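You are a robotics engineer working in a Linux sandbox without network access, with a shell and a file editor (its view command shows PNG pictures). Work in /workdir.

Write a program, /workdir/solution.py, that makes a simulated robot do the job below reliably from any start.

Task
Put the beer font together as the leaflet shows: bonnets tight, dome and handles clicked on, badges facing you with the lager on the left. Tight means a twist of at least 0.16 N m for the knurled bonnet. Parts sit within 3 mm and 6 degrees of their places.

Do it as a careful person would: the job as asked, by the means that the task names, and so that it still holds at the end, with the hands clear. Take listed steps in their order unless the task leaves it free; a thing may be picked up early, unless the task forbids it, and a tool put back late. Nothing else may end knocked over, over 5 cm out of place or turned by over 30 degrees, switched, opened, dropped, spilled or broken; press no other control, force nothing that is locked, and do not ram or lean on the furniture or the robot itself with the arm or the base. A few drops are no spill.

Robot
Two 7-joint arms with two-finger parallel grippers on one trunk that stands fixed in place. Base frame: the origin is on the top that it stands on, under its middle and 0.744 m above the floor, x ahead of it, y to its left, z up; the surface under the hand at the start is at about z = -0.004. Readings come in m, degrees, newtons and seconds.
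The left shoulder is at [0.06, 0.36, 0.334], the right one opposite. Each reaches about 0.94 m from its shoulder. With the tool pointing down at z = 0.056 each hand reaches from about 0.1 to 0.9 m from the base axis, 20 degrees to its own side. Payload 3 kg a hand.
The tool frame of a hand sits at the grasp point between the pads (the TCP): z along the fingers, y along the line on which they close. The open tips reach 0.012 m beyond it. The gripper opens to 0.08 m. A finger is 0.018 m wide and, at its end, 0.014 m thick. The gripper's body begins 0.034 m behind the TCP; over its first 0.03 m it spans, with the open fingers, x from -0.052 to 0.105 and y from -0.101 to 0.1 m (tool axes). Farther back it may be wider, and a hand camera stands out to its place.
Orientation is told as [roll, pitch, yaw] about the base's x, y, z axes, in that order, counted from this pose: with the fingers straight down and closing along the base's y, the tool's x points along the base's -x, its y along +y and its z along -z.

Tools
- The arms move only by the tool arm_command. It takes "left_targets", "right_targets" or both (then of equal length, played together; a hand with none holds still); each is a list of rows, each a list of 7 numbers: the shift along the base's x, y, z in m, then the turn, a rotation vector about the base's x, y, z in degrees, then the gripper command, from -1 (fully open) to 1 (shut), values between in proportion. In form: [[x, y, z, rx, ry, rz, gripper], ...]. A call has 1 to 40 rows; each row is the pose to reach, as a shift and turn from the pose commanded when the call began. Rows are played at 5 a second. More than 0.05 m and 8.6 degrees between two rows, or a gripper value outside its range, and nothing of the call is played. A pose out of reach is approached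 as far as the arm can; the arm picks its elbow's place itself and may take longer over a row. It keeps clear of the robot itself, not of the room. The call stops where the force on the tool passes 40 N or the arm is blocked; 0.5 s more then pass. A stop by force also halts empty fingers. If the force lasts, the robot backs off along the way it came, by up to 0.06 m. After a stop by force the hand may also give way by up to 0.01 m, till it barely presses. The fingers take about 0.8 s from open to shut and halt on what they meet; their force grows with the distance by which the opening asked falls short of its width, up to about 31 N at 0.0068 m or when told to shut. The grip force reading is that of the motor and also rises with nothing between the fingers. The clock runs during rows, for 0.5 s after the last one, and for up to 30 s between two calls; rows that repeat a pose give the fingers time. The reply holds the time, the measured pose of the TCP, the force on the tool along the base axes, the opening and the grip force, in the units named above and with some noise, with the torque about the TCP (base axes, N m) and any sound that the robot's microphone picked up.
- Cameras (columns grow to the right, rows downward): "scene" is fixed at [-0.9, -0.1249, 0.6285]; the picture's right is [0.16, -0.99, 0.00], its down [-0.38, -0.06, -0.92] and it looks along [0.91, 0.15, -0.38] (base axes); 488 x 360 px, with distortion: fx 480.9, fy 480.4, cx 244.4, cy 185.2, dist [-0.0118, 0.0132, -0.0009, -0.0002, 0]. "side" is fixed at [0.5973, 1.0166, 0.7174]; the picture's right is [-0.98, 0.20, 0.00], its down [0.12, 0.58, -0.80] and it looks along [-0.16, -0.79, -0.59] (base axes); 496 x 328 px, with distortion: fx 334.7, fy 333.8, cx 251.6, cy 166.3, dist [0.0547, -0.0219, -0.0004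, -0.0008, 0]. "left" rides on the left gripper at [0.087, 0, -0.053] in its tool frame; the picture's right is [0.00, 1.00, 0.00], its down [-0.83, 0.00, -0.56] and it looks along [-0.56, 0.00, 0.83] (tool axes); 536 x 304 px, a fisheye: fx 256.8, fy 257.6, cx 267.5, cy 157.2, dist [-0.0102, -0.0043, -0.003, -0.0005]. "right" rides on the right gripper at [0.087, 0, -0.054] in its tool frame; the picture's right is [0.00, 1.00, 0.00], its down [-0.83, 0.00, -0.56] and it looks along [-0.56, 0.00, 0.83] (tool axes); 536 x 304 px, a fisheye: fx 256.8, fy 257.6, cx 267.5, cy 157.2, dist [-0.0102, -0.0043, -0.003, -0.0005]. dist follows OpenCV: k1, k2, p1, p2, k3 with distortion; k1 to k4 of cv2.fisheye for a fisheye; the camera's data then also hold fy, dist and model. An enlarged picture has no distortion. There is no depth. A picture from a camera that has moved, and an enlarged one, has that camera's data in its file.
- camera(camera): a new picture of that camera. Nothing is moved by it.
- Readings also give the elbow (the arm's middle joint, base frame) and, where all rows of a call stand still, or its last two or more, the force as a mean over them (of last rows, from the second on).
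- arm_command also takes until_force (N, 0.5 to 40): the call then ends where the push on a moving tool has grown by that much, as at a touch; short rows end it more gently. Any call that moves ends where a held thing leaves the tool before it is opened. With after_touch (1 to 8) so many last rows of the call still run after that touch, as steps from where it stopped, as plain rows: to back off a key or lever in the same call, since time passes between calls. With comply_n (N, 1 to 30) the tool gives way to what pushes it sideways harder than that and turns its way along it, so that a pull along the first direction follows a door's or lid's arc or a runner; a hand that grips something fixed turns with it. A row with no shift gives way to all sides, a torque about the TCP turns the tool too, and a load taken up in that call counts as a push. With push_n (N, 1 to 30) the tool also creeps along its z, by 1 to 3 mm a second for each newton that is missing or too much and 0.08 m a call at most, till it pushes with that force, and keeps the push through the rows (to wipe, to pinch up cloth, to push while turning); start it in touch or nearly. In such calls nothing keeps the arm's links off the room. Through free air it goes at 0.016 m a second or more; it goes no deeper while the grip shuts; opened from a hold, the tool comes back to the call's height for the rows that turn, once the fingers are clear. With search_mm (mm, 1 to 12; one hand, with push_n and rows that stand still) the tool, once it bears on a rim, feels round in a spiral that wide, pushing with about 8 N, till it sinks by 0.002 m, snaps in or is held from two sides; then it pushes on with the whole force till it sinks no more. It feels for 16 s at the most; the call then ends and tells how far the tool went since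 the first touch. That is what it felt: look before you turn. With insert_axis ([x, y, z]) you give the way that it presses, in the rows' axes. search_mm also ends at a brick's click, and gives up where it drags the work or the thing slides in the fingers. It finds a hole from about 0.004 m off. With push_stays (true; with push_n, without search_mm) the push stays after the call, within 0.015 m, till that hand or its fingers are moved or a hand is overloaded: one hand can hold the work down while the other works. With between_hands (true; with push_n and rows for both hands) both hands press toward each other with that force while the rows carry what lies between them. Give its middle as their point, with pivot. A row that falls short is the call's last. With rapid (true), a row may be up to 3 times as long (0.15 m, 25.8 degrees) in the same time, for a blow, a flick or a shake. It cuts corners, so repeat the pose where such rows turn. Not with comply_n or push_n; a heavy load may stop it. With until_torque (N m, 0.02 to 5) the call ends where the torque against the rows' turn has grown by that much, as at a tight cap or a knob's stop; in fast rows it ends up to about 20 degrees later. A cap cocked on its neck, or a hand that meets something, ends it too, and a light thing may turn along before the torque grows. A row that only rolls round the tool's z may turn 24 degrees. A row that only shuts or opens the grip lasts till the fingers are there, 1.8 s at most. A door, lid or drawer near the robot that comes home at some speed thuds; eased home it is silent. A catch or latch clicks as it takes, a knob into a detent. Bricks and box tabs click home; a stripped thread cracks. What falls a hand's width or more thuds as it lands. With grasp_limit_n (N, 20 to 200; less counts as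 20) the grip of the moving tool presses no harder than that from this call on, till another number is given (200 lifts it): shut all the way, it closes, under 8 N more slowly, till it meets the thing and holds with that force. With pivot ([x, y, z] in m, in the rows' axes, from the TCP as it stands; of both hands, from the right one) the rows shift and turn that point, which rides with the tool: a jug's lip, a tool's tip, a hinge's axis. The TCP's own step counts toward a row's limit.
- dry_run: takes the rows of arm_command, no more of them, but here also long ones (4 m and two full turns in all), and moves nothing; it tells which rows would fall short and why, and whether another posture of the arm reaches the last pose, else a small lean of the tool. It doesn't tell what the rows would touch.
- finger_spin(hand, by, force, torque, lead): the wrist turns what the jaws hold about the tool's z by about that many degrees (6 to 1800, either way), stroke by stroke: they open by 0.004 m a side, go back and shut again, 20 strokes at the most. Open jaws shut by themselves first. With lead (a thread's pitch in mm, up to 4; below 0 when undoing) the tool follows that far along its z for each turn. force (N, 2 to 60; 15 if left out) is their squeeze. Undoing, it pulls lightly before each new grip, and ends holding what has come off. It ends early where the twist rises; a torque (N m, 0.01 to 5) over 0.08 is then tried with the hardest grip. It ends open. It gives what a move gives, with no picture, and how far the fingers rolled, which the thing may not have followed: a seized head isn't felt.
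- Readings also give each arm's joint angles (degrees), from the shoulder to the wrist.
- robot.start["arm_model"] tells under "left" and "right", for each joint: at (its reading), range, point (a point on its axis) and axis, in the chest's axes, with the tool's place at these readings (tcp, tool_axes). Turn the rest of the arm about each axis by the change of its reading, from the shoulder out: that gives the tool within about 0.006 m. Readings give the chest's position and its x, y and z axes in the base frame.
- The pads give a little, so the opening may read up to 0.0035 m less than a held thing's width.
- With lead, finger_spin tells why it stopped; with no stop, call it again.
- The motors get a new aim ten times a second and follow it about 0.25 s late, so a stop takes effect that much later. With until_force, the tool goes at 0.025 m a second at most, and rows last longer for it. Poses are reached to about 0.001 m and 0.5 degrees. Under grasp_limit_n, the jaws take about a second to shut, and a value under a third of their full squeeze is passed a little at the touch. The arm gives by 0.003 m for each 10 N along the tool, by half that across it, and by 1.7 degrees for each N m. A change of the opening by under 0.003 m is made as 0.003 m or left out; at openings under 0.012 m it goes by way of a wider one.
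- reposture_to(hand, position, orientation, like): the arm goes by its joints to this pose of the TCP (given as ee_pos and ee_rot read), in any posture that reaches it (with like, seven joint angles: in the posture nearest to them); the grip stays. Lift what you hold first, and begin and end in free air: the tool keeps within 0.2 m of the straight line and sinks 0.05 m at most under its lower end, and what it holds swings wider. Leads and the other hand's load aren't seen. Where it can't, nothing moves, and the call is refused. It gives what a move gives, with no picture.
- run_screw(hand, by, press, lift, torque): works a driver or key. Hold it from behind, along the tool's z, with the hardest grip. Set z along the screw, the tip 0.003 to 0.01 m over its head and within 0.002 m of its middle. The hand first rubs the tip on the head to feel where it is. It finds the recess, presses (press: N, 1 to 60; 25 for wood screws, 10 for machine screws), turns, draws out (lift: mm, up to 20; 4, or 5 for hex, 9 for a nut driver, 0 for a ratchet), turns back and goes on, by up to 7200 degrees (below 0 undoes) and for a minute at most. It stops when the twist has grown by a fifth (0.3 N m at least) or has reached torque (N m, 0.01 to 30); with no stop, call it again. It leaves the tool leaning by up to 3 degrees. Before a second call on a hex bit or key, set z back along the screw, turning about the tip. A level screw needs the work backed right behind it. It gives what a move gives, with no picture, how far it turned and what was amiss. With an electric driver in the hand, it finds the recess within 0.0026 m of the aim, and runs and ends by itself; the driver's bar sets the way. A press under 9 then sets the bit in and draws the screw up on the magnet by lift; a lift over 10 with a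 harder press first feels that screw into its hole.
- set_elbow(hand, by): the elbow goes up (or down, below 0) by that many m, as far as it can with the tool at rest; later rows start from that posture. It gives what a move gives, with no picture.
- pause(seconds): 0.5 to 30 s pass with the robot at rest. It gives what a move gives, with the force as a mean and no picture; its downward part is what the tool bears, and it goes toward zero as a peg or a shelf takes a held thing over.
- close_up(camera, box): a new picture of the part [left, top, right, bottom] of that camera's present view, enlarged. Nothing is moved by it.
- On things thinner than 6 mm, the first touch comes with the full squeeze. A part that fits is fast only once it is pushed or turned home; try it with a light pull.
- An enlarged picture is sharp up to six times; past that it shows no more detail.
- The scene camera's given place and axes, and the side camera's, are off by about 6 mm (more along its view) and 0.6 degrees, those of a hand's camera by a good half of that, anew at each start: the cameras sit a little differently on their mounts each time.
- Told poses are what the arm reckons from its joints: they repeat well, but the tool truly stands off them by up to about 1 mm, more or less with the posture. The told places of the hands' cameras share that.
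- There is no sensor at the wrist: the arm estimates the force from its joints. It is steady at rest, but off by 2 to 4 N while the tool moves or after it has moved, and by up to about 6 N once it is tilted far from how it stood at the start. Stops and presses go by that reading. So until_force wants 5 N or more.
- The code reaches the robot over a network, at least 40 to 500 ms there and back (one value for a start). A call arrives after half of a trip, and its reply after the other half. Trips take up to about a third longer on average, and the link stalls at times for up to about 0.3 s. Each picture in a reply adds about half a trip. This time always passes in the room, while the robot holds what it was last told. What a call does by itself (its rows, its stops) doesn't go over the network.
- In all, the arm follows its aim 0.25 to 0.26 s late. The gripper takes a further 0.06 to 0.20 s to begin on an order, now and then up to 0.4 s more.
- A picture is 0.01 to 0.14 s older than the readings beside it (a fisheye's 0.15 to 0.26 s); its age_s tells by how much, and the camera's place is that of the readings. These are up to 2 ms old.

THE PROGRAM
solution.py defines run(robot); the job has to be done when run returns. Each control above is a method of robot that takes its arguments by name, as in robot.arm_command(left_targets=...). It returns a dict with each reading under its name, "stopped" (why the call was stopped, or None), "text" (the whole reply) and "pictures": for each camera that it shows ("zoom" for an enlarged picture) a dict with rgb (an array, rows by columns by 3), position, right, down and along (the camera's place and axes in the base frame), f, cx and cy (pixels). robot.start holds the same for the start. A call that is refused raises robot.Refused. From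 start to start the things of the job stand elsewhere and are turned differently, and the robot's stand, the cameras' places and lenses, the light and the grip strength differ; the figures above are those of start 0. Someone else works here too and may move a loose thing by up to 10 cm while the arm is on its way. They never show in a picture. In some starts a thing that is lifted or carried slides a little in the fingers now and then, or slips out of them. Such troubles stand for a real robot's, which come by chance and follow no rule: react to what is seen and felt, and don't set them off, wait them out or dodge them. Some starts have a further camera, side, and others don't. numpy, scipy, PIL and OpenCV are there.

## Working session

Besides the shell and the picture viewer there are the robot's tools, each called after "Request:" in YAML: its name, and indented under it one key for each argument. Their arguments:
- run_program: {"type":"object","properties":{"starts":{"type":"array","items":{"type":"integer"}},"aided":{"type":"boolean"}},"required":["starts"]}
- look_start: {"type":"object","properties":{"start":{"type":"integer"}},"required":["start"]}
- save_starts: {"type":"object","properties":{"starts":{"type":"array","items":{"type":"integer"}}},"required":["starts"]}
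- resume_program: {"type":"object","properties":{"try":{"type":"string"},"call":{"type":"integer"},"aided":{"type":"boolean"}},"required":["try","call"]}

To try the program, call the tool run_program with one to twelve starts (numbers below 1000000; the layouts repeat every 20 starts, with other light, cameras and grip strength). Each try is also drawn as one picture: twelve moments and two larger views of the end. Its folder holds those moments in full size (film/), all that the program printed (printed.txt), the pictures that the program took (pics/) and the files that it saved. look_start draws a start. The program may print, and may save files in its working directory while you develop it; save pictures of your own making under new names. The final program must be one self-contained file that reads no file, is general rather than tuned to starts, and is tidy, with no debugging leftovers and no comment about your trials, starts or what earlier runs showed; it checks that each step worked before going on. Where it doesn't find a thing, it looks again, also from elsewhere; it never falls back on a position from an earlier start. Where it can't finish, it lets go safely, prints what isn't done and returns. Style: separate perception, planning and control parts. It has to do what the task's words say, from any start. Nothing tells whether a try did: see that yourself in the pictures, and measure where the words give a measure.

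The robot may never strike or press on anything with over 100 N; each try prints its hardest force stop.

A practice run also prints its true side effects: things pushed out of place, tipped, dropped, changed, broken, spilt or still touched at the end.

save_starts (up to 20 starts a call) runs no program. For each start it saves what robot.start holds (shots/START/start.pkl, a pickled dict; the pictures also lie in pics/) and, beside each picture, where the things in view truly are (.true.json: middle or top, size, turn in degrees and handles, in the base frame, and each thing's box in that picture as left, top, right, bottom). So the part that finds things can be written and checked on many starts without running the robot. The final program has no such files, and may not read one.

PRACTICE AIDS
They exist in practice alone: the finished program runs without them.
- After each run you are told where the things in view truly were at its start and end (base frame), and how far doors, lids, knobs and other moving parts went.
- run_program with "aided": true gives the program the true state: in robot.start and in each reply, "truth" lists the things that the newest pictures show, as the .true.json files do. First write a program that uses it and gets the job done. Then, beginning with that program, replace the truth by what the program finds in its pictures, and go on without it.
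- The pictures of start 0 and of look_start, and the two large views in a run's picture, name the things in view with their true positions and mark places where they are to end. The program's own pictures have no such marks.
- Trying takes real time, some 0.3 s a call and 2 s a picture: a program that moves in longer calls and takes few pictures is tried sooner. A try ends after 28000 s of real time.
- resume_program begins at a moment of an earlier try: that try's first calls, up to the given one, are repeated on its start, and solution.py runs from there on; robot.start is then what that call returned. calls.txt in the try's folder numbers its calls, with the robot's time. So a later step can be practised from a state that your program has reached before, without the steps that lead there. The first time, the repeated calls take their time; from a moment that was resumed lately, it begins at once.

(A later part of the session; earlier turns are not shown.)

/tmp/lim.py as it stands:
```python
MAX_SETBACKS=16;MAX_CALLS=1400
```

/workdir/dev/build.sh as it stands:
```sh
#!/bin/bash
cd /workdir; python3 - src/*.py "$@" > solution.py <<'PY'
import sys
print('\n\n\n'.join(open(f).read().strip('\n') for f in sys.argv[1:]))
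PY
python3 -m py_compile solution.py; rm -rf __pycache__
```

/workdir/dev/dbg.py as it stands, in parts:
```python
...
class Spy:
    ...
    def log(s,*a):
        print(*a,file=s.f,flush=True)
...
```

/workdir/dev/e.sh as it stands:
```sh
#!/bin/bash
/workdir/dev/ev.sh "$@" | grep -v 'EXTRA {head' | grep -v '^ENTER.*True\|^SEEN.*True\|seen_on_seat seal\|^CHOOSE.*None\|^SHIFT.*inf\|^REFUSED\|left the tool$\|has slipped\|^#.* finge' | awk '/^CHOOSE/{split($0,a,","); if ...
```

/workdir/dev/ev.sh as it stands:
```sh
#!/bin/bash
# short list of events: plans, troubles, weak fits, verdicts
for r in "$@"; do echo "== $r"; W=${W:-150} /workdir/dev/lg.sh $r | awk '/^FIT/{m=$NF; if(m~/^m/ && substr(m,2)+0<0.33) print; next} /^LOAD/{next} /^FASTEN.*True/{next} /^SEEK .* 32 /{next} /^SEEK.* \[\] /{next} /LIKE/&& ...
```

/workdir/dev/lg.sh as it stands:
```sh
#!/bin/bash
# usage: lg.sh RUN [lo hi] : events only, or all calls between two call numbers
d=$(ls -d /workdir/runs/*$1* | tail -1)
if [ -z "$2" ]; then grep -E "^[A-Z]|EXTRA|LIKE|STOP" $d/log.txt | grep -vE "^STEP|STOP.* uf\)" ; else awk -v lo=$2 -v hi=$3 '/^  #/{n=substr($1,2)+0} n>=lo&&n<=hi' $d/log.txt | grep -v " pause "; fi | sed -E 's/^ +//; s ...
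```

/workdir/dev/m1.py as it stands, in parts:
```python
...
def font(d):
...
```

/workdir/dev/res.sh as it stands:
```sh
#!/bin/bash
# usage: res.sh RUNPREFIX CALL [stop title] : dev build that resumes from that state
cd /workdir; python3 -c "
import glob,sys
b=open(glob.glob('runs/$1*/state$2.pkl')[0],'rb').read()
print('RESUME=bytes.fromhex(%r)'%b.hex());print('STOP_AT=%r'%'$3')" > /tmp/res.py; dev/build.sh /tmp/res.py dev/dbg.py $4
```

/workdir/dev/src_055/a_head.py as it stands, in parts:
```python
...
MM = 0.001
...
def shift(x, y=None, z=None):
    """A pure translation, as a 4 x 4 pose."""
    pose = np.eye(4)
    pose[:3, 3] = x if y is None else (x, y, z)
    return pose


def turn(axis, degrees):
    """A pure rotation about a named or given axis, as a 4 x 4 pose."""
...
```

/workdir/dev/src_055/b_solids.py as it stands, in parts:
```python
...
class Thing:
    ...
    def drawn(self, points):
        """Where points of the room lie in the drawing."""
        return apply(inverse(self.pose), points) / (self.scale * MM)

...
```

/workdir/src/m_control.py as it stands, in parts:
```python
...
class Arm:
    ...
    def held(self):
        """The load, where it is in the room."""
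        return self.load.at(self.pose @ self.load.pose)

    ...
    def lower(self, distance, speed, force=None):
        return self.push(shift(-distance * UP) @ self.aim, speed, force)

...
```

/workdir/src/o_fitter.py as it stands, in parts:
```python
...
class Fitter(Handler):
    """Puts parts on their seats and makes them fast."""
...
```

```bash
cd /workdir; W=150 dev/lg.sh 057_start146 84 100; cat > /tmp/off.py <<'E'
def _off():
    e0=Fitter.enter;errs=[(1.5,0,0),(-1.5,0.5,0.5),(0,2,0),(0.5,-2,-0.5),(0,0,1.2),(-2,-1.5,0),(2,1.5,0.7),(0,0,-1.5)]
    def enter(self,arm,step,font,seat,lower_in):
        while step.kind=='grid' and errs:
            x,y,a=errs.pop(0);n=arm.robot.n
            r=e0(self,arm,step,font,seat@shift(x*MM,y*MM,0)@turn('z',a),lower_in)
            arm.robot.log('TEST',x,y,a,r,arm.robot.n-n,font.drawn(arm.held.origin)-step.seat)
            if r:
                arm.aim=arm.pose;arm.lower(-0.03,0.03)
        return e0(self,arm,step,font,seat,lower_in)
    Fitter.enter=enter
_off()
E
dev/res.sh 056_start146 106 'left seal' /tmp/off.py
```

```text
#87 l 1x[-0.3,0.1,-11.7] uf=12 [271.9,172.8,55.6] F [-2.2,-0.9,0.0] w 16.3 26.1  
#88 l 1x[0.1,-0.1,-3.1] uf=12 [272.0,172.8,52.5] F [-2.9,-3.0,0.3] w 16.3 25.9  
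#89 l 12x[0.0,0.0,-24.5] uf=7 [271.7,173.1,40.2] F [-1.6,-0.9,-1.0] w 16.3 26.2  STOP row 9 (left uf) 
ENTER drip grid True [-0.42 0.04 0.12] 
#90 l 2x[0.1,-0.2,1.0] [272.5,172.8,41.0] F [-1.4,-0.9,-2.4] w 16.3 26.1  
FASTEN drip grid True
#91 l 3x[0.0,0.0,0.0] [272.6,172.8,41.0] F [-1.0,-2.2,-1.4] w 32.2 0.0  
#92 l 4x[-2.5,22.2,26.6] uf=12 [270.8,195.5,67.8] F [-1.1,-2.3,-0.9] w 32.2 0.1  
#96 l 1x[-4.9,6.3,6.0] uf=12 [265.2,201.4,73.5] F [0.5,-1.4,-1.8] w 32.2 0.0  
FIT8 seen_on_seat grid [-0.23 -0.73 -0.] [0.03 0.1 0.1] s1.000 g-0.00>0.26 m0.26
SEEN drip grid (True,([0.22,0.68,-0.14]),'')
STEP @99 left seal
```

Request:
resume_program:
  try: "056_start146"
  call: 106

```text
start 146: the program ran to its end; ended at 510 s after 182 calls; force stops 1, the hardest at 40 N; side effects: none; picture: runs/058_start146/film.png
truly, at the start (base frame, m): steel drip tray middle [0.405, 0.386, 0.009], turned 101.0 degrees; black drip grid middle [-0.071, 0.127, 0.007], turned -151.0 degrees; red seat seal middle [0.196, 0.314, 0.001], turned -131.0 degrees; white piston middle [0.165, 0.119, 0.029], turned -141.0 degrees; yellow lager badge middle [0.133, -0.005, 0.038], turned -142.0 degrees; red seat seal middle [0.61, 0.204, 0.001], turned 152.0 degrees; white piston middle [0.159, 0.061, 0.023], turned 151.0 degrees; green cider badge middle [0.05, -0.07, 0.038], turned -142.0 degrees; knurled bonnet middle [0.501, 0.009, 0.004], turned -70.0 degrees; black tap handle middle [0.272, -0.112, 0.008], turned 179.0 degrees; knurled bonnet middle [0.486, 0.239, 0.004], turned -68.0 degrees; black tap handle middle [0.182, -0.198, 0.008], turned 119.0 degrees; copper dome cap middle [0.632, 0.294, 0.011], turned 83.0 degrees; font leaflet middle [0.767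, 0.142, 0.123], turned -143.0 degrees
truly, at the end (base frame, m): steel drip tray middle [0.272, 0.168, 0.015], turned 38.0 degrees; black drip grid middle [0.273, 0.168, 0.031], turned -142.0 degrees; red seat seal middle [0.196, 0.314, 0.001], turned -131.0 degrees; white piston middle [0.165, 0.119, 0.029], turned -141.0 degrees; yellow lager badge middle [0.133, -0.005, 0.038], turned -142.0 degrees; red seat seal middle [0.61, 0.204, 0.001], turned 152.0 degrees; white piston middle [0.159, 0.061, 0.023], turned 151.0 degrees; green cider badge middle [0.05, -0.07, 0.038], turned -142.0 degrees; knurled bonnet middle [0.501, 0.009, 0.004], turned -70.0 degrees; black tap handle middle [0.272, -0.112, 0.008], turned 179.0 degrees; knurled bonnet middle [0.486, 0.239, 0.004], turned -68.0 degrees; black tap handle middle [0.182, -0.198, 0.008], turned 119.0 degrees; copper dome cap middle [0.632, 0.294, 0.011], turned 83.0 degrees; lighter button middle [0.199, -1.068, 0.151], slid to -0.0 (shut 0.0, open 0.003); gas lighter middle [0.221, -1.052, 0.132], turned 38.0 degrees
truly, parts that move: lighter button slides from 0 (shut) to 3 (open) mm: -0 at the start, -0 to -0 on the way, -0 at the end
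drip grid: done
```

```bash
cd /workdir; grep TEST runs/058_start146/log.txt; W=110 dev/lg.sh 058_start146 88 182 | grep "uf=7\|26x\|TEST" | sed 's/STOP row.*uf)//' | head -60
```

```text
TEST 1.5 0 0 True 9 [ 0.71 -0.93 -0.38]
TEST -1.5 0.5 0.5 True 10 [-1.27  1.11  0.11]
TEST 0 2 0 True 8 [0.23 1.7  0.5 ]
TEST 0.5 -2 -0.5 True 12 [ 0.5  -1.84  0.48]
TEST 0 0 1.2 True 8 [ 0.03  0.14 -0.21]
TEST -2 -1.5 0 True 10 [-2.38 -1.01  0.33]
TEST 2 1.5 0.7 False 13 [ 1.64  1.69 30.68]
TEST 0 0 -1.5 True 8 [-0.67 -0.41  0.13]
#88 l 7x[0.0,0.0,-13.9] uf=7 [271.9,168.4,38.3] F [-0.4,-1.7,-0.8] w 16.3 25.7   
TEST 1.5 0 0 True 9 [0.71 -0.93 -0.38]
#95 l 12x[0.0,0.0,-24.5] uf=7 [272.4,171.5,46.1] F [-3.4,-1.1,6.4] w 16.3 26.0   
#96 l 26x[0.0,0.0,-2.0] [272.5,171.3,45.9] F [-1.4,-3.6,10.3] w 16.3 25.6  
#97 l 9x[0.0,0.0,-17.6] uf=7 [272.3,171.4,46.0] F [-2.3,-2.8,2.5] w 16.3 25.8   
#98 l 26x[0.0,0.0,-2.0] [272.3,170.9,43.4] F [-2.1,-0.3,0.3] w 16.3 26.0  
#99 l 8x[0.0,0.0,-17.5] uf=7 [272.2,171.5,38.6] F [-0.5,-3.2,-0.8] w 16.3 25.9   
TEST -1.5 0.5 0.5 True 10 [-1.27 1.11 0.11]
#106 l 12x[0.0,0.0,-24.5] uf=7 [273.8,170.6,45.5] F [-1.4,-2.2,0.0] w 16.3 26.2   
#107 l 26x[0.0,0.0,-2.0] [273.5,170.4,43.8] F [-3.8,-3.0,-1.3] w 16.3 26.2  
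#108 l 8x[0.0,0.0,-17.1] uf=7 [273.6,170.6,38.9] F [-3.7,-2.5,0.2] w 16.3 26.8   
TEST 0 2 0 True 8 [0.23 1.7 0.5]
#115 l 12x[0.0,0.0,-24.5] uf=7 [270.2,167.9,44.0] F [-0.6,-2.1,2.0] w 16.3 25.9   
#116 l 26x[0.0,0.0,-2.0] [270.3,168.0,43.1] F [-1.3,-3.6,4.2] w 16.3 26.1  
#117 l 7x[0.0,0.0,-15.2] uf=7 [269.9,167.6,43.1] F [-3.0,-2.9,3.1] w 16.3 26.6   
#118 l 26x[0.0,0.0,-2.0] [270.8,167.2,42.5] F [0.9,-3.4,8.1] w 16.3 25.9  
#119 l 7x[0.0,0.0,-14.3] uf=7 [270.4,167.1,42.9] F [-1.6,-1.0,2.3] w 16.3 26.2   
#120 l 26x[0.0,0.0,-2.0] [270.9,167.6,40.4] F [-0.3,0.3,0.6] w 16.3 26.3  
#121 l 7x[0.0,0.0,-14.1] uf=7 [270.7,167.9,39.3] F [-0.9,-1.1,1.8] w 16.3 25.9   
TEST 0.5 -2 -0.5 True 12 [0.5 -1.84 0.48]
#128 l 12x[0.0,0.0,-24.5] uf=7 [272.3,169.6,46.2] F [-3.7,-2.1,0.0] w 16.3 25.6   
#129 l 26x[0.0,0.0,-2.0] [272.6,170.1,44.2] F [-2.9,-3.1,-0.8] w 16.3 25.7  
#130 l 8x[0.0,0.0,-17.2] uf=7 [272.2,169.8,38.8] F [-0.7,-1.4,3.0] w 16.3 25.8   
TEST 0 0 1.2 True 8 [0.03 0.14 -0.21]
#137 l 12x[0.0,0.0,-24.5] uf=7 [269.5,170.4,46.1] F [-1.7,-1.8,-1.5] w 16.3 26.1   
#138 l 26x[0.0,0.0,-2.0] [269.8,170.7,44.5] F [-1.7,-2.9,1.8] w 16.3 26.2  
#139 l 8x[0.0,0.0,-17.3] uf=7 [269.7,170.8,44.3] F [0.7,-3.0,0.0] w 16.3 26.3   
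#140 l 26x[0.0,0.0,-2.0] [270.8,170.7,42.1] F [-0.1,-5.4,-0.2] w 16.3 26.4  
#141 l 8x[0.0,0.0,-15.5] uf=7 [269.8,171.1,39.2] F [-0.5,-2.0,1.5] w 16.3 26.3   
TEST -2 -1.5 0 True 10 [-2.38 -1.01 0.33]
#148 l 12x[0.0,0.0,-24.5] uf=7 [274.7,168.9,46.8] F [-0.3,-3.0,0.3] w 16.3 25.7   
#149 l 26x[0.0,0.0,-2.0] [275.0,169.1,46.7] F [-0.9,-5.5,7.4] w 16.3 26.4  
#150 l 9x[0.0,0.0,-17.8] uf=7 [275.0,169.1,46.6] F [-1.0,-1.9,-0.8] w 16.3 25.9   
#151 l 26x[0.0,0.0,-2.0] [274.8,169.5,44.3] F [-2.3,-4.2,-0.5] w 16.3 25.7  
#152 l 8x[0.0,0.0,-17.6] uf=7 [274.5,169.2,42.4] F [-3.1,-3.4,2.2] w 16.3 25.6   
#153 l 26x[0.0,0.0,-2.0] [274.9,168.7,42.0] F [-1.9,-0.7,5.1] w 16.3 26.0  
#154 l 7x[0.0,0.0,-13.4] uf=7 [274.7,168.8,42.0] F [-1.5,-2.5,1.3] w 16.3 26.7   
TEST 2 1.5 0.7 False 13 [1.64 1.69 30.68]
#161 l 12x[0.0,0.0,-24.5] uf=7 [272.6,168.7,45.3] F [-1.1,-4.4,0.8] w 16.3 26.0   
#162 l 26x[0.0,0.0,-2.0] [272.7,168.9,43.2] F [-2.9,-1.9,-1.8] w 16.3 26.2  
#163 l 8x[0.0,0.0,-17.3] uf=7 [271.8,169.2,38.1] F [-4.3,-2.9,-0.7] w 16.3 25.8   
TEST 0 0 -1.5 True 8 [-0.67 -0.41 0.13]
#172 l 12x[0.0,0.0,-24.5] uf=7 [272.3,169.6,38.0] F [-3.6,-2.6,-0.3] w 16.3 26.2   
```

```bash
cd /workdir; grep "passed its limit" runs/058_start146/log.txt | cut -c1-120; for s in 137 138 141 147; do dev/e.sh 056_start$s | grep -v "ENTER.*piston\|bonnet False\|bonnet (False\|MEND bonnet\|^READ True\|it sank\|^SETBACK stopped" | cut -c1-150 | head -32; done
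```

```text
  #164 t495/446 arm_c l 5x[0.0, 0.0, 30.0] [271.4, 168.6, 50.6] F [-0.9, -2.7, 0.3] w 16.3 25.7   M [0.54, -0.28, 0.02] 
== 056_start137
SHIFT grid 15.59 (right,(0.8),[0.22,0.15,-0.])
CHOOSE @118 drip grid (right,tilt,-10,0.8,11.07,0.031)
ENTER drip grid False [0.33 -0.05 29.91] 
FIT14 seen_on_seat grid g0.00>0.27 m0.27
SHIFT handle 13.38 (right,(6.23),[0.52,-0.2,0.01])
CHOOSE @623 right handle (right,tilt,70,6.23,2.07,0.052)
 fingers meet something
== 056_start138
#592 l 5x[4.2,0.4,39.8] [535.5,-186.5,80.1] F [0.2,-1.2,0.5] w 0.0 24.1  STOP row 5 (left hand): the held thing left the tool; the commanded pose is n
SEEK handle 8 [(0.65,[523,-163,2],0.06)]
== 056_start141
#88 repos r [164.5,48.5,66.9] F [0.5,0,0.9] w 0.0 23.3 [72,14,4,150,8,19,-104] LIKE [73. 13. 3. 152. 12. 18. -90.]  STOP ght hand): the held thing l
SEEK tray 8 [(0.3,[169,102,11],1.0)]
SEEK tray 24 [(0.2,[168,101,8],1.0)]
#163 r 4x[-0.5,6.2,34.4] [168.7,151.5,48.8] F [-0.8,-0.2,0.1] w 0.0 25.6  STOP row 4 (right hand): the held thing left the tool; the commanded pose is
SEEK tray 8 [(0.37,[170,106,9],1.0)]
FIT9 inspect grid g0.15>0.29 m-0.02
 grid is not where it was
SEEK grid 8 [(0.53,[159,-138,4],1.0)]
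SHIFT seal 8.31 (right,1.875,[0.19,0.18,-0.01])
CHOOSE @402 right seal (left,tilt,-10,1.88,5.19,0.03)
#674 repos r [521.7,-275.1,134.9] F [-0.5,-0.5,1.8] w 0.0 23.5 [4,9,6,139,7,37,-18] LIKE [20. 0. 6. 105. -6. 92. -28.]  STOP ght hand): the held thing
SEEK handle 8 [(0.54,[554,-254,8],0.06)]
SHIFT handle 12.27 (right,(5.86),[0.52,-0.31,0.01])
CHOOSE @722 right handle (right,tilt,130,5.87,1.26,0.041)
 fingers meet something
SHIFT handle 12.41 (right,(6.61),[0.53,-0.09,0.01])
CHOOSE @735 right handle (left,tilt,-45,2.3,6.12,0.032)
== 056_start147
SHIFT seal 20.98 (right,9,[0.37,-0.03,-0.])
SHIFT seal 21.52 (right,9,[0.4,-0.12,-0.])
SHIFT tray 14.47 (left,(0.0),[0.46,0.36,-0.])
SHIFT tray 14.58 (left,(0.0),[0.46,0.36,-0.])
 right arm has no room
SHIFT tray 14.02 (left,(0.0),[0.46,0.36,-0.])
FIT18 seen_on_seat tray g0.10>0.25 m0.25
SEEN drip tray (False,[0.09,-4.46,1.55],)
MEND tray right 0.0 7.25
FIT20 seen_on_seat tray g0.12>0.21 m0.21
SEEN drip tray (False,[-0.12,-0.59,0.85],)
 drip tray is not in its place
SHIFT tray 20.67 (right,(1.17),[0.46,0.36,-0.])
CHOOSE @261 drip tray (right,tilt,8,0.76,5.32,0.017)
 tray lies otherwise than it seemed
SHIFT tray 23.47 (right,(0.45),[0.46,0.36,-0.])
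CHOOSE @277 drip tray (right,tilt,-8,0.46,8.35,0.017)
SHIFT tray 14.04 (left,(0.0),[0.46,0.36,-0.])
SHIFT grid 18.40 (left,(1.12),[0.46,0.36,-0.])
CHOOSE @367 drip grid (right,tilt,28,1.12,3.34,0.031)
 right arm finds no way
SHIFT grid 18.40 (left,(1.12),[0.46,0.36,-0.])
CHOOSE @368 drip grid (right,tilt,28,1.12,9.34,0.031)
 right arm finds no way
SHIFT grid 18.32 (left,(1.12),[0.46,0.36,-0.])
SHIFT grid 17.07 (left,(0.0),[0.46,0.36,-0.])
CHOOSE @421 drip grid (right,tilt,28,1.12,6.63,0.031)
SHIFT piston 15.02 (left,(7.06),[0.3,-0.08,0.01])
CHOOSE @632 right piston (left,tilt,130,7.06,1.94,0.05)
 piston lies otherwise than it seemed
SHIFT piston 9.47 (right,(2.0),[0.32,-0.08,0.01])
```

```bash
cd /workdir; dev/build.sh /tmp/lim.py dev/dbg.py
```

```text
(no output)
```

Request:
run_program:
  starts: [142,143,144,145,148,149,150,160]

```text
start 142: the program ran to its end; ended at 1162 s after 647 calls; force stops 0; side effects: none; picture: runs/059_start142/film.png
truly, at the start (base frame, m): steel drip tray middle [0.254, 0.193, 0.006], turned 29.0 degrees; black drip grid middle [0.077, -0.166, 0.004], turned -147.0 degrees; red seat seal middle [0.249, -0.138, -0.002], turned -51.0 degrees; white piston middle [0.494, -0.423, 0.02], turned -18.0 degrees; yellow lager badge middle [0.332, -0.225, 0.035], turned -97.0 degrees; red seat seal middle [0.151, -0.051, -0.002], turned 80.0 degrees; white piston middle [0.38, -0.462, 0.02], turned -117.0 degrees; green cider badge middle [0.319, -0.331, 0.035], turned -97.0 degrees; knurled bonnet middle [0.407, 0.155, 0.002], turned 32.0 degrees; black tap handle middle [0.381, -0.204, 0.017], turned 97.0 degrees; knurled bonnet middle [0.416, 0.246, 0.002], turned 171.0 degrees; black tap handle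 middle [0.458, -0.262, 0.011], turned -56.0 degrees; copper dome cap middle [0.395, 0.364, 0.009], turned -143.0 degrees; font leaflet middle [0.623, 0.321, 0.125], turned -98.0 degrees; pillar candle middle [0.943, -0.15, 0.165], turned 83.0 degrees
truly, at the end (base frame, m): steel drip tray middle [0.307, -0.005, 0.013], turned -97.0 degrees; black drip grid middle [0.307, -0.004, 0.029], turned -97.0 degrees; white piston middle [0.347, 0.059, 0.23], turned 102.0 degrees; yellow lager badge middle [0.428, 0.05, 0.252], turned -97.0 degrees; white piston middle [0.331, -0.074, 0.23], turned -60.0 degrees; green cider badge middle [0.411, -0.083, 0.252], turned -97.0 degrees; knurled bonnet middle [0.331, -0.074, 0.219], turned -71.0 degrees; black tap handle middle [0.331, -0.074, 0.277], turned 173.0 degrees; knurled bonnet middle [0.347, 0.059, 0.219], turned 59.0 degrees; black tap handle middle [0.347, 0.059, 0.277], turned -167.0 degrees; copper dome cap middle [0.419, -0.017, 0.253], turned 90.0 degrees
drip tray: done
drip grid: done
left seal: done
left piston: done
left bonnet: done
right seal: done
right piston: done
right bonnet: done
dome: done
lager badge: done
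cider badge: done
left handle: done
right handle: done
The font is put together.

start 143: the program ran to its end; ended at 1669 s after 796 calls; force stops 0; side effects: none; picture: runs/059_start143/film.png
truly, at the start (base frame, m): steel drip tray middle [0.407, 0.444, 0.007], turned -85.0 degrees; black drip grid middle [0.208, -0.219, 0.004], turned 64.0 degrees; red seat seal middle [0.513, 0.38, -0.001], turned -108.0 degrees; white piston middle [0.542, -0.129, 0.02], turned -25.0 degrees; yellow lager badge middle [0.347, -0.077, 0.035], turned -94.0 degrees; red seat seal middle [0.169, 0.443, -0.001], turned -108.0 degrees; white piston middle [0.474, -0.277, 0.02], turned 170.0 degrees; green cider badge middle [0.339, -0.183, 0.035], turned -94.0 degrees; knurled bonnet middle [0.56, 0.106, 0.002], turned 68.0 degrees; black tap handle middle [0.497, -0.031, 0.006], turned -48.0 degrees; knurled bonnet middle [0.407, 0.289, 0.002], turned 44.0 degrees; black tap handle middle [0.469, -0.14, 0.012], turned -63.0 degrees; copper dome cap middle [0.298, 0.295, 0.009], turned -71.0 degrees; font leaflet middle [0.654, 0.486, 0.126], turned -94.0 degrees
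truly, at the end (base frame, m): steel drip tray middle [0.313, 0.143, 0.013], turned 86.0 degrees; black drip grid middle [0.314, 0.144, 0.029], turned -94.0 degrees; red seat seal middle [0.349, 0.207, 0.197], turned 4.0 degrees; white piston middle [0.349, 0.207, 0.229], turned 91.0 degrees; yellow lager badge middle [0.429, 0.2, 0.25], turned -95.0 degrees; red seat seal middle [0.339, 0.075, 0.197], turned 59.0 degrees; white piston middle [0.34, 0.074, 0.229], turned -85.0 degrees; green cider badge middle [0.419, 0.068, 0.25], turned -94.0 degrees; knurled bonnet middle [0.349, 0.207, 0.218], turned 128.0 degrees; black tap handle middle [0.34, 0.074, 0.275], turned -115.0 degrees; knurled bonnet middle [0.339, 0.075, 0.218], turned 35.0 degrees; black tap handle middle [0.35, 0.207, 0.275], turned -42.0 degrees; copper dome cap middle [0.424, 0.135, 0.251], turned 175.0 degrees
drip tray: the drip tray does not go in
drip tray: done
drip grid: stopped in row 4 (right hand): the held thing left the tool; the commanded pose is now the measured one
drip grid: done
left seal: done
left piston: done
left bonnet: done
right seal: done
right piston: done
right bonnet: done
dome: done
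lager badge: done
cider badge: done
left handle: done
right handle: done
The font is put together.

start 144: the program ran to its end; ended at 1184 s after 638 calls; force stops 0; side effects: none; picture: runs/059_start144/film.png
truly, at the start (base frame, m): steel drip tray middle [0.144, 0.19, 0.001], turned 92.0 degrees; black drip grid middle [0.157, -0.225, -0.001], turned 0.0 degrees; red seat seal middle [0.137, 0.005, -0.006], turned 86.0 degrees; white piston middle [0.513, -0.027, 0.014], turned -157.0 degrees; yellow lager badge middle [0.303, -0.187, 0.027], turned -96.0 degrees; red seat seal middle [0.341, 0.299, -0.006], turned 44.0 degrees; white piston middle [0.445, -0.032, 0.014], turned -147.0 degrees; green cider badge middle [0.294, -0.28, 0.027], turned -96.0 degrees; knurled bonnet middle [0.534, 0.025, -0.003], turned 91.0 degrees; black tap handle middle [0.256, 0.018, 0.007], turned -3.0 degrees; knurled bonnet middle [0.402, 0.328, -0.003], turned -90.0 degrees; black tap handle middle [0.432, -0.183, 0.001], turned -20.0 degrees; copper dome cap middle [0.388, 0.214, 0.003], turned -32.0 degrees; font leaflet middle [0.627, 0.302, 0.123], turned -99.0 degrees
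truly, at the end (base frame, m): steel drip tray middle [0.276, 0.039, 0.007], turned 84.0 degrees; black drip grid middle [0.276, 0.039, 0.021], turned 84.0 degrees; white piston middle [0.31, 0.095, 0.196], turned -3.0 degrees; yellow lager badge middle [0.38, 0.088, 0.215], turned -96.0 degrees; red seat seal middle [0.309, 0.095, 0.169], turned -124.0 degrees; white piston middle [0.298, -0.021, 0.196], turned 103.0 degrees; green cider badge middle [0.368, -0.027, 0.215], turned -95.0 degrees; knurled bonnet middle [0.298, -0.021, 0.187], turned -46.0 degrees; black tap handle middle [0.31, 0.095, 0.237], turned 99.0 degrees; knurled bonnet middle [0.31, 0.095, 0.187], turned 13.0 degrees; black tap handle middle [0.298, -0.021, 0.237], turned -149.0 degrees; copper dome cap middle [0.374, 0.03, 0.216], turned 43.0 degrees
drip tray: the tray is not where it was
drip tray: done
drip grid: done
left seal: done
left piston: done
left bonnet: done
right seal: done
right piston: done
right bonnet: done
dome: done
lager badge: done
cider badge: done
left handle: done
right handle: done
The font is put together.

start 145: the program ran to its end; ended at 1280 s after 647 calls; force stops 0; side effects: none; picture: runs/059_start145/film.png
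truly, at the start (base frame, m): steel drip tray middle [0.244, 0.148, 0.005], turned -85.0 degrees; black drip grid middle [0.229, -0.409, 0.003], turned 143.0 degrees; red seat seal middle [0.391, 0.085, -0.002], turned -41.0 degrees; white piston middle [0.33, -0.285, 0.001], turned 100.0 degrees; yellow lager badge middle [0.394, -0.336, 0.033], turned -84.0 degrees; red seat seal middle [0.194, -0.057, -0.002], turned -9.0 degrees; white piston middle [0.277, -0.282, 0.001], turned -26.0 degrees; green cider badge middle [0.405, -0.436, 0.033], turned -84.0 degrees; knurled bonnet middle [0.553, -0.029, 0.001], turned -158.0 degrees; black tap handle middle [0.549, -0.291, 0.005], turned -16.0 degrees; knurled bonnet middle [0.384, 0.176, 0.001], turned 132.0 degrees; black tap handle middle [0.566, -0.374, 0.005], turned 26.0 degrees; copper dome cap middle [0.37, 0.272, 0.007], turned 86.0 degrees; font leaflet middle [0.585, 0.237, 0.124], turned -89.0 degrees
truly, at the end (base frame, m): steel drip tray middle [0.321, -0.123, 0.011], turned 97.0 degrees; black drip grid middle [0.321, -0.123, 0.027], turned -83.0 degrees; red seat seal middle [0.356, -0.181, 0.185], turned -125.0 degrees; white piston middle [0.356, -0.182, 0.214], turned -45.0 degrees; yellow lager badge middle [0.417, -0.05, 0.234], turned -83.0 degrees; red seat seal middle [0.342, -0.059, 0.185], turned -37.0 degrees; white piston middle [0.342, -0.058, 0.214], turned -178.0 degrees; green cider badge middle [0.431, -0.174, 0.234], turned -83.0 degrees; knurled bonnet middle [0.357, -0.182, 0.204], turned -157.0 degrees; black tap handle middle [0.356, -0.182, 0.257], turned -82.0 degrees; knurled bonnet middle [0.343, -0.058, 0.204], turned -51.0 degrees; black tap handle middle [0.342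, -0.058, 0.257], turned 114.0 degrees; copper dome cap middle [0.424, -0.111, 0.235], turned -137.0 degrees
drip tray: done
drip grid: done
left seal: done
left piston: done
left bonnet: done
right seal: done
right piston: done
right bonnet: the bonnet is not where it was
right bonnet: done
dome: done
lager badge: done
cider badge: done
left handle: done
right handle: done
The font is put together.

start 148: the program ran to its end; ended at 1227 s after 648 calls; force stops 0; side effects: none; picture: runs/059_start148/film.png
truly, at the start (base frame, m): steel drip tray middle [0.143, 0.115, 0.009], turned -13.0 degrees; black drip grid middle [0.214, -0.406, 0.007], turned -164.0 degrees; red seat seal middle [0.244, -0.087, 0.002], turned -150.0 degrees; white piston middle [0.527, -0.195, 0.021], turned 54.0 degrees; yellow lager badge middle [0.395, -0.289, 0.034], turned -84.0 degrees; red seat seal middle [0.116, -0.065, 0.002], turned -79.0 degrees; white piston middle [0.584, -0.353, 0.021], turned 52.0 degrees; green cider badge middle [0.405, -0.382, 0.034], turned -84.0 degrees; knurled bonnet middle [0.282, 0.113, 0.005], turned 166.0 degrees; black tap handle middle [0.507, -0.145, 0.008], turned 105.0 degrees; knurled bonnet middle [0.426, 0.201, 0.005], turned -112.0 degrees; black tap handle middle [0.54, -0.246, 0.008], turned 22.0 degrees; copper dome cap middle [0.316, 0.273, 0.011], turned 99.0 degrees; font leaflet middle [0.591, 0.333, 0.125], turned -84.0 degrees
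truly, at the end (base frame, m): steel drip tray middle [0.322, -0.073, 0.014], turned 96.0 degrees; black drip grid middle [0.322, -0.072, 0.028], turned 96.0 degrees; red seat seal middle [0.344, -0.011, 0.176], turned -168.0 degrees; white piston middle [0.356, -0.127, 0.203], turned -26.0 degrees; yellow lager badge middle [0.413, -0.004, 0.222], turned -84.0 degrees; white piston middle [0.344, -0.011, 0.203], turned -171.0 degrees; green cider badge middle [0.426, -0.119, 0.222], turned -84.0 degrees; knurled bonnet middle [0.344, -0.011, 0.194], turned -113.0 degrees; black tap handle middle [0.356, -0.127, 0.245], turned -8.0 degrees; knurled bonnet middle [0.357, -0.127, 0.194], turned 86.0 degrees; black tap handle middle [0.344, -0.011, 0.243], turned 148.0 degrees; copper dome cap middle [0.42, -0.062, 0.223], turned 44.0 degrees
drip tray: done
drip grid: done
left seal: the seal is not where it was
left seal: done
left piston: done
left bonnet: stopped in row 4 (right hand): the held thing left the tool; the commanded pose is now the measured one
left bonnet: done
right seal: done
right piston: done
right bonnet: done
dome: done
lager badge: done
cider badge: done
left handle: done
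right handle: done
The font is put together.

start 149: the program ran to its end; ended at 1313 s after 631 calls; force stops 1, the hardest at 40 N; side effects: none; picture: runs/059_start149/film.png
truly, at the start (base frame, m): steel drip tray middle [0.086, 0.193, 0.006], turned -3.0 degrees; black drip grid middle [0.111, -0.199, 0.004], turned 139.0 degrees; white piston middle [0.517, -0.125, 0.018], turned 33.0 degrees; yellow lager badge middle [0.356, -0.247, 0.031], turned -86.0 degrees; white piston middle [0.329, -0.527, 0.018], turned -123.0 degrees; green cider badge middle [0.363, -0.341, 0.031], turned -86.0 degrees; knurled bonnet middle [0.521, 0.076, 0.002], turned 95.0 degrees; black tap handle middle [0.494, -0.197, 0.006], turned -81.0 degrees; knurled bonnet middle [0.397, 0.176, 0.002], turned -92.0 degrees; black tap handle middle [0.423, -0.261, 0.038], turned -86.0 degrees; copper dome cap middle [0.295, 0.166, 0.008], turned -128.0 degrees; font leaflet middle [0.565, 0.367, 0.118], turned -87.0 degrees; pillar candle middle [0.937, -0.053, 0.171], turned 94.0 degrees
truly, at the end (base frame, m): steel drip tray middle [0.292, -0.028, 0.012], turned -86.0 degrees; black drip grid middle [0.292, -0.027, 0.026], turned -86.0 degrees; white piston middle [0.316, 0.032, 0.202], turned 45.0 degrees; yellow lager badge middle [0.386, 0.037, 0.22], turned -86.0 degrees; white piston middle [0.323, -0.084, 0.201], turned -37.0 degrees; green cider badge middle [0.394, -0.079, 0.22], turned -86.0 degrees; knurled bonnet middle [0.324, -0.084, 0.192], turned -61.0 degrees; black tap handle middle [0.323, -0.084, 0.242], turned -153.0 degrees; knurled bonnet middle [0.315, 0.032, 0.192], turned -129.0 degrees; black tap handle middle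 [0.317, 0.031, 0.242], turned -72.0 degrees; copper dome cap middle [0.39, -0.021, 0.221], turned -110.0 degrees
drip tray: done
drip grid: done
left seal: done
left piston: done
left bonnet: done
right seal: done
right piston: done
right bonnet: done
dome: the dome is not where it was
dome: done
lager badge: done
cider badge: done
left handle: done
right handle: done
The font is put together.

start 150: the program ran to its end; ended at 1518 s after 677 calls; force stops 0; side effects: none; picture: runs/059_start150/film.png
truly, at the start (base frame, m): steel drip tray middle [0.099, 0.172, 0.01], turned -13.0 degrees; black drip grid middle [0.218, -0.286, 0.008], turned -90.0 degrees; red seat seal middle [0.321, 0.148, 0.003], turned -73.0 degrees; white piston middle [0.577, -0.146, 0.024], turned 44.0 degrees; yellow lager badge middle [0.371, -0.199, 0.039], turned -87.0 degrees; red seat seal middle [0.235, 0.016, 0.003], turned -92.0 degrees; white piston middle [0.345, -0.036, 0.012], turned -5.0 degrees; green cider badge middle [0.377, -0.304, 0.039], turned -87.0 degrees; knurled bonnet middle [0.479, 0.156, 0.006], turned 179.0 degrees; black tap handle middle [0.382, -0.089, 0.016], turned 133.0 degrees; knurled bonnet middle [0.404, 0.264, 0.006], turned -17.0 degrees; black tap handle middle [0.46, -0.111, 0.01], turned -104.0 degrees; copper dome cap middle [0.237, 0.375, 0.013], turned 12.0 degrees; font leaflet middle [0.609, 0.307, 0.125], turned -86.0 degrees
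truly, at the end (base frame, m): steel drip tray middle [0.309, 0.015, 0.017], turned 93.0 degrees; black drip grid middle [0.308, 0.015, 0.033], turned 93.0 degrees; red seat seal middle [0.344, -0.048, 0.199], turned 120.0 degrees; white piston middle [0.337, 0.083, 0.23], turned -112.0 degrees; yellow lager badge middle [0.416, 0.087, 0.251], turned -87.0 degrees; red seat seal middle [0.337, 0.082, 0.199], turned -158.0 degrees; green cider badge middle [0.423, -0.043, 0.251], turned -86.0 degrees; knurled bonnet middle [0.344, -0.048, 0.219], turned 11.0 degrees; black tap handle middle [0.345, -0.048, 0.275], turned -126.0 degrees; knurled bonnet middle [0.337, 0.082, 0.219], turned 175.0 degrees; black tap handle middle [0.337, 0.083, 0.276], turned -155.0 degrees; copper dome cap middle [0.42, 0.022, 0.252], turned -163.0 degrees
drip tray: done
drip grid: done
left seal: done
left piston: done
left bonnet: done
right seal: done
right piston: done
right bonnet: done
dome: done
lager badge: done
cider badge: done
left handle: done
right handle: done
The font is put together.

start 160: the program ran to its end; ended at 1382 s after 727 calls; force stops 0; side effects: none; picture: runs/059_start160/film.png
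truly, at the start (base frame, m): steel drip tray middle [0.437, 0.467, 0.008], turned 157.0 degrees; black drip grid middle [-0.059, 0.15, 0.006], turned -170.0 degrees; red seat seal middle [0.198, 0.075, 0.0], turned 0.0 degrees; white piston middle [0.336, -0.084, 0.021], turned -158.0 degrees; yellow lager badge middle [0.135, -0.001, 0.035], turned -139.0 degrees; red seat seal middle [0.379, 0.264, 0.0], turned 91.0 degrees; white piston middle [0.122, -0.078, 0.031], turned 108.0 degrees; green cider badge middle [0.059, -0.066, 0.035], turned -139.0 degrees; knurled bonnet middle [0.473, 0.035, 0.003], turned -125.0 degrees; black tap handle middle [0.212, -0.089, 0.013], turned 16.0 degrees; knurled bonnet middle [0.547, 0.022, 0.003], turned -35.0 degrees; black tap handle middle [0.149, -0.197, 0.008], turned 105.0 degrees; copper dome cap middle [0.602, 0.298, 0.01], turned 168.0 degrees; pillar candle middle [0.637, -0.354, 0.172], turned 41.0 degrees
truly, at the end (base frame, m): steel drip tray middle [0.269, 0.181, 0.014], turned -139.0 degrees; black drip grid middle [0.268, 0.181, 0.029], turned -139.0 degrees; red seat seal middle [0.241, 0.117, 0.188], turned -34.0 degrees; white piston middle [0.336, 0.198, 0.217], turned 156.0 degrees; yellow lager badge middle [0.385, 0.142, 0.238], turned -139.0 degrees; red seat seal middle [0.336, 0.198, 0.188], turned -4.0 degrees; white piston middle [0.241, 0.116, 0.217], turned 139.0 degrees; green cider badge middle [0.291, 0.061, 0.238], turned -139.0 degrees; knurled bonnet middle [0.241, 0.117, 0.207], turned 50.0 degrees; black tap handle middle [0.336, 0.198, 0.261], turned 47.0 degrees; knurled bonnet middle [0.336, 0.198, 0.207], turned -131.0 degrees; black tap handle middle [0.241, 0.116,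 0.261], turned -23.0 degrees; copper dome cap middle [0.338, 0.101, 0.239], turned 119.0 degrees; lighter button middle [0.25, -1.057, 0.151], slid to -0.0 (shut 0.0, open 0.003); gas lighter middle [0.271, -1.039, 0.132], turned 41.0 degrees
truly, parts that move: lighter button slides from 0 (shut) to 3 (open) mm: -0 at the start, -0 to -0 on the way, -0 at the end
drip tray: done
drip grid: done
left seal: done
left piston: done
left bonnet: the bonnet is not where it was
left bonnet: done
right seal: done
right piston: done
right bonnet: done
dome: done
lager badge: done
cider badge: done
left handle: done
right handle: done
The font is put together.
```

```bash
cd /workdir; a=$(grep "^STEP.*right handle" runs/059_start148/log.txt | sed -E 's/STEP @([0-9]+).*/\1/'); W=200 dev/lg.sh 059_start148 $((a-12)) $((a+80)) | grep -v "repos\|^LOAD"; grep "passed its limit" runs/059*/log.txt | cut -c1-150
```

```text
#593 r 2x[0.2,0.1,-23.6] uf=12 [339.5,-8.1,272.4] F [-2.2,-0.1,0.9] w 21.3 38.1  
#594 r 1x[0.3,0.5,-3.7] uf=12 [340.7,-8.0,268.6] F [-1.6,-0.3,0.1] w 21.3 38.2  
#595 r 15x[0.0,0.0,-31.9] uf=7 [339.9,-7.5,250.5] F [-0.9,-1.4,2.1] w 21.3 38.4  STOP row 11 (right uf) 
ENTER left handle True [-0.02 0.19 1.75] 
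#596 r 1x[0.0,0.0,0.0] [339.9,-7.5,250.5] F [-0.8,-1.3,1.9] w 21.3 38.2  
#597 r 18x[0.0,0.0,-28.0] uf=29 [340.5,-7.5,233.1] F [-0.2,0.3,-0.8] w 19.6 39.0  STOP row 18 (right uf) EXTRA {'heard': 'snap'}
FASTEN left handle True
#598 r 3x[0.0,0.0,0.0] [340.5,-7.5,233.4] F [-0.2,0.4,-0.5] w 36.5 0.0  
#599 r 4x[-24.5,23.5,-8.3] uf=12 [315.5,15.7,225.0] F [0.7,-1.6,-1.4] w 36.5 0.1  
#602 r 4x[0.0,0.0,40.0] uf=12 [315.7,15.6,265.8] F [-0.6,0.0,-1.0] w 36.5 0.1  
FIT65 seen_on_seat handle [0.4 -0.38 -0.94] [0.05 0.56 0.04] s1.000 g0.54>0.74 m0.74
SEEN left handle (True,([-0.15,0.83,0.18]),'')
STEP @604 right handle
CHOOSE @604 right handle ('right','tilt',-45,2.3,0.56,0.036) 4s
#605 r 3x[0.0,0.0,0.0] [315.6,15.6,265.7] F [-0.6,0.1,-1.0] w 36.5 0.1  
#610 r 6x[-33.6,-4.1,-37.0] uf=12 [540.6,-139.9,42.1] F [-2.1,0.4,1.1] w 36.5 0.2  
FIT66 inspect handle [-0.61 -0.07 0.13] [0.07 -0.98 -0.07] s1.000 g0.41>0.46 m0.47
#613 r 8x[-24.1,-3.1,-26.7] uf=7 [516.8,-142.3,15.0] F [-0.7,2.2,2.0] w 36.5 0.0  
#614 r 3x[0.0,0.0,0.0] grasp_limit_n=200 [517.0,-142.4,15.3] F [-0.6,2.6,2.2] w 21.8 39.7  
#615 r 4x[-0.6,-0.1,35.0] [516.3,-143.1,50.2] F [-0.2,1.7,-1.2] w 21.8 39.0  
#616 r 5x[26.5,3.4,29.7] [542.7,-140.2,80.4] F [-2.2,1.0,-1.3] w 21.8 39.0  
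FIT67 check_load handle [0.36 -0.2 0.73] [0.36 -0.84 -0.35] s0.997 g0.36>0.81 m0.83
#623 r 5x[0.0,-0.2,-40.1] uf=12 [363.6,-125.6,300.1] F [-1.5,1.0,-1.5] w 21.6 38.8  
FIT68 font_near font [-1.04 -0.47 -0.63] [-0. -0. 0.] s1.000 g0.00>0.00 
FIT69 check_load handle [-0.03 -0.38 0.07] [-0.04 0.09 0.03] s0.998 g0.55>0.71 m0.69
#627 r 2x[-0.2,0.1,-20.9] uf=12 [363.0,-125.6,279.2] F [-1.3,1.3,-0.1] w 21.6 39.0  
#628 r 1x[0.2,-0.2,-3.7] uf=12 [363.8,-126.6,276.1] F [-1.5,1.3,-0.6] w 21.6 38.6  
#629 r 15x[0.0,0.0,-31.9] uf=7 [364.1,-125.4,254.7] F [-2.2,0.7,3.9] w 21.6 38.8  STOP row 13 (right uf) 
ENTER right handle True [1.05 0.16 -0.97] 
#630 r 1x[0.0,0.0,0.0] [363.2,-126.3,255.1] F [-1.5,1.7,1.8] w 21.6 39.2  
#631 r 18x[0.0,0.0,-28.0] uf=29 [364.3,-125.8,245.9] F [-1.4,1.1,-0.2] w 20.7 38.5  STOP row 13 (right uf) 
FASTEN right handle False
#632 r 3x[0.0,0.0,0.0] [363.6,-125.8,247.1] F [-1.3,0.7,-0.1] w 37.6 0.0  
#633 r 4x[23.5,2.8,26.3] uf=12 [387.4,-123.8,272.6] F [-2.3,1.6,-1.3] w 37.6 0.0  
#636 r 4x[0.0,0.0,40.0] uf=12 [386.8,-123.4,313.3] F [-2.9,1.6,0.0] w 37.6 0.1  
FIT70 seen_on_seat handle [-0.96 0.21 0.6] [-0.15 -0.16 0.15] s1.000 g0.45>0.68 m0.68
SEEN right handle (True,([-1.29,-0.36,0.26]),'')
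MEND handle right 0.0 0.19795902043182573
#639 r 3x[0.0,0.0,0.0] [386.9,-123.4,313.2] F [-3.0,1.8,0.0] w 37.6 0.1  
#643 r 6x[-0.4,0.3,-50.8] uf=12 [356.2,-126.2,301.4] F [-2.1,1.6,2.3] w 37.6 0.0  
FIT71 font_near font [0.09 -0.39 -0.6] [-0.01 -0.01 -0.] s1.000 g0.51>0.55 
FIT72 seen_on_seat handle [0.48 -0.28 -1.58] [-0.08 -0.58 -0.01] s1.000 g0.56>0.72 m0.72
SEEN right handle (True,([-0.27,-0.1 ,1.7]),'')
runs/059_start149/log.txt:  #267 t489/913 arm_c r 6x[0.0, 0.0, -12.0] until_force=7 [316.4, 32.5, 217.9] F [-1.2, -0.2, 4.5] w 10.6 35.6   M [-0.13, -
```

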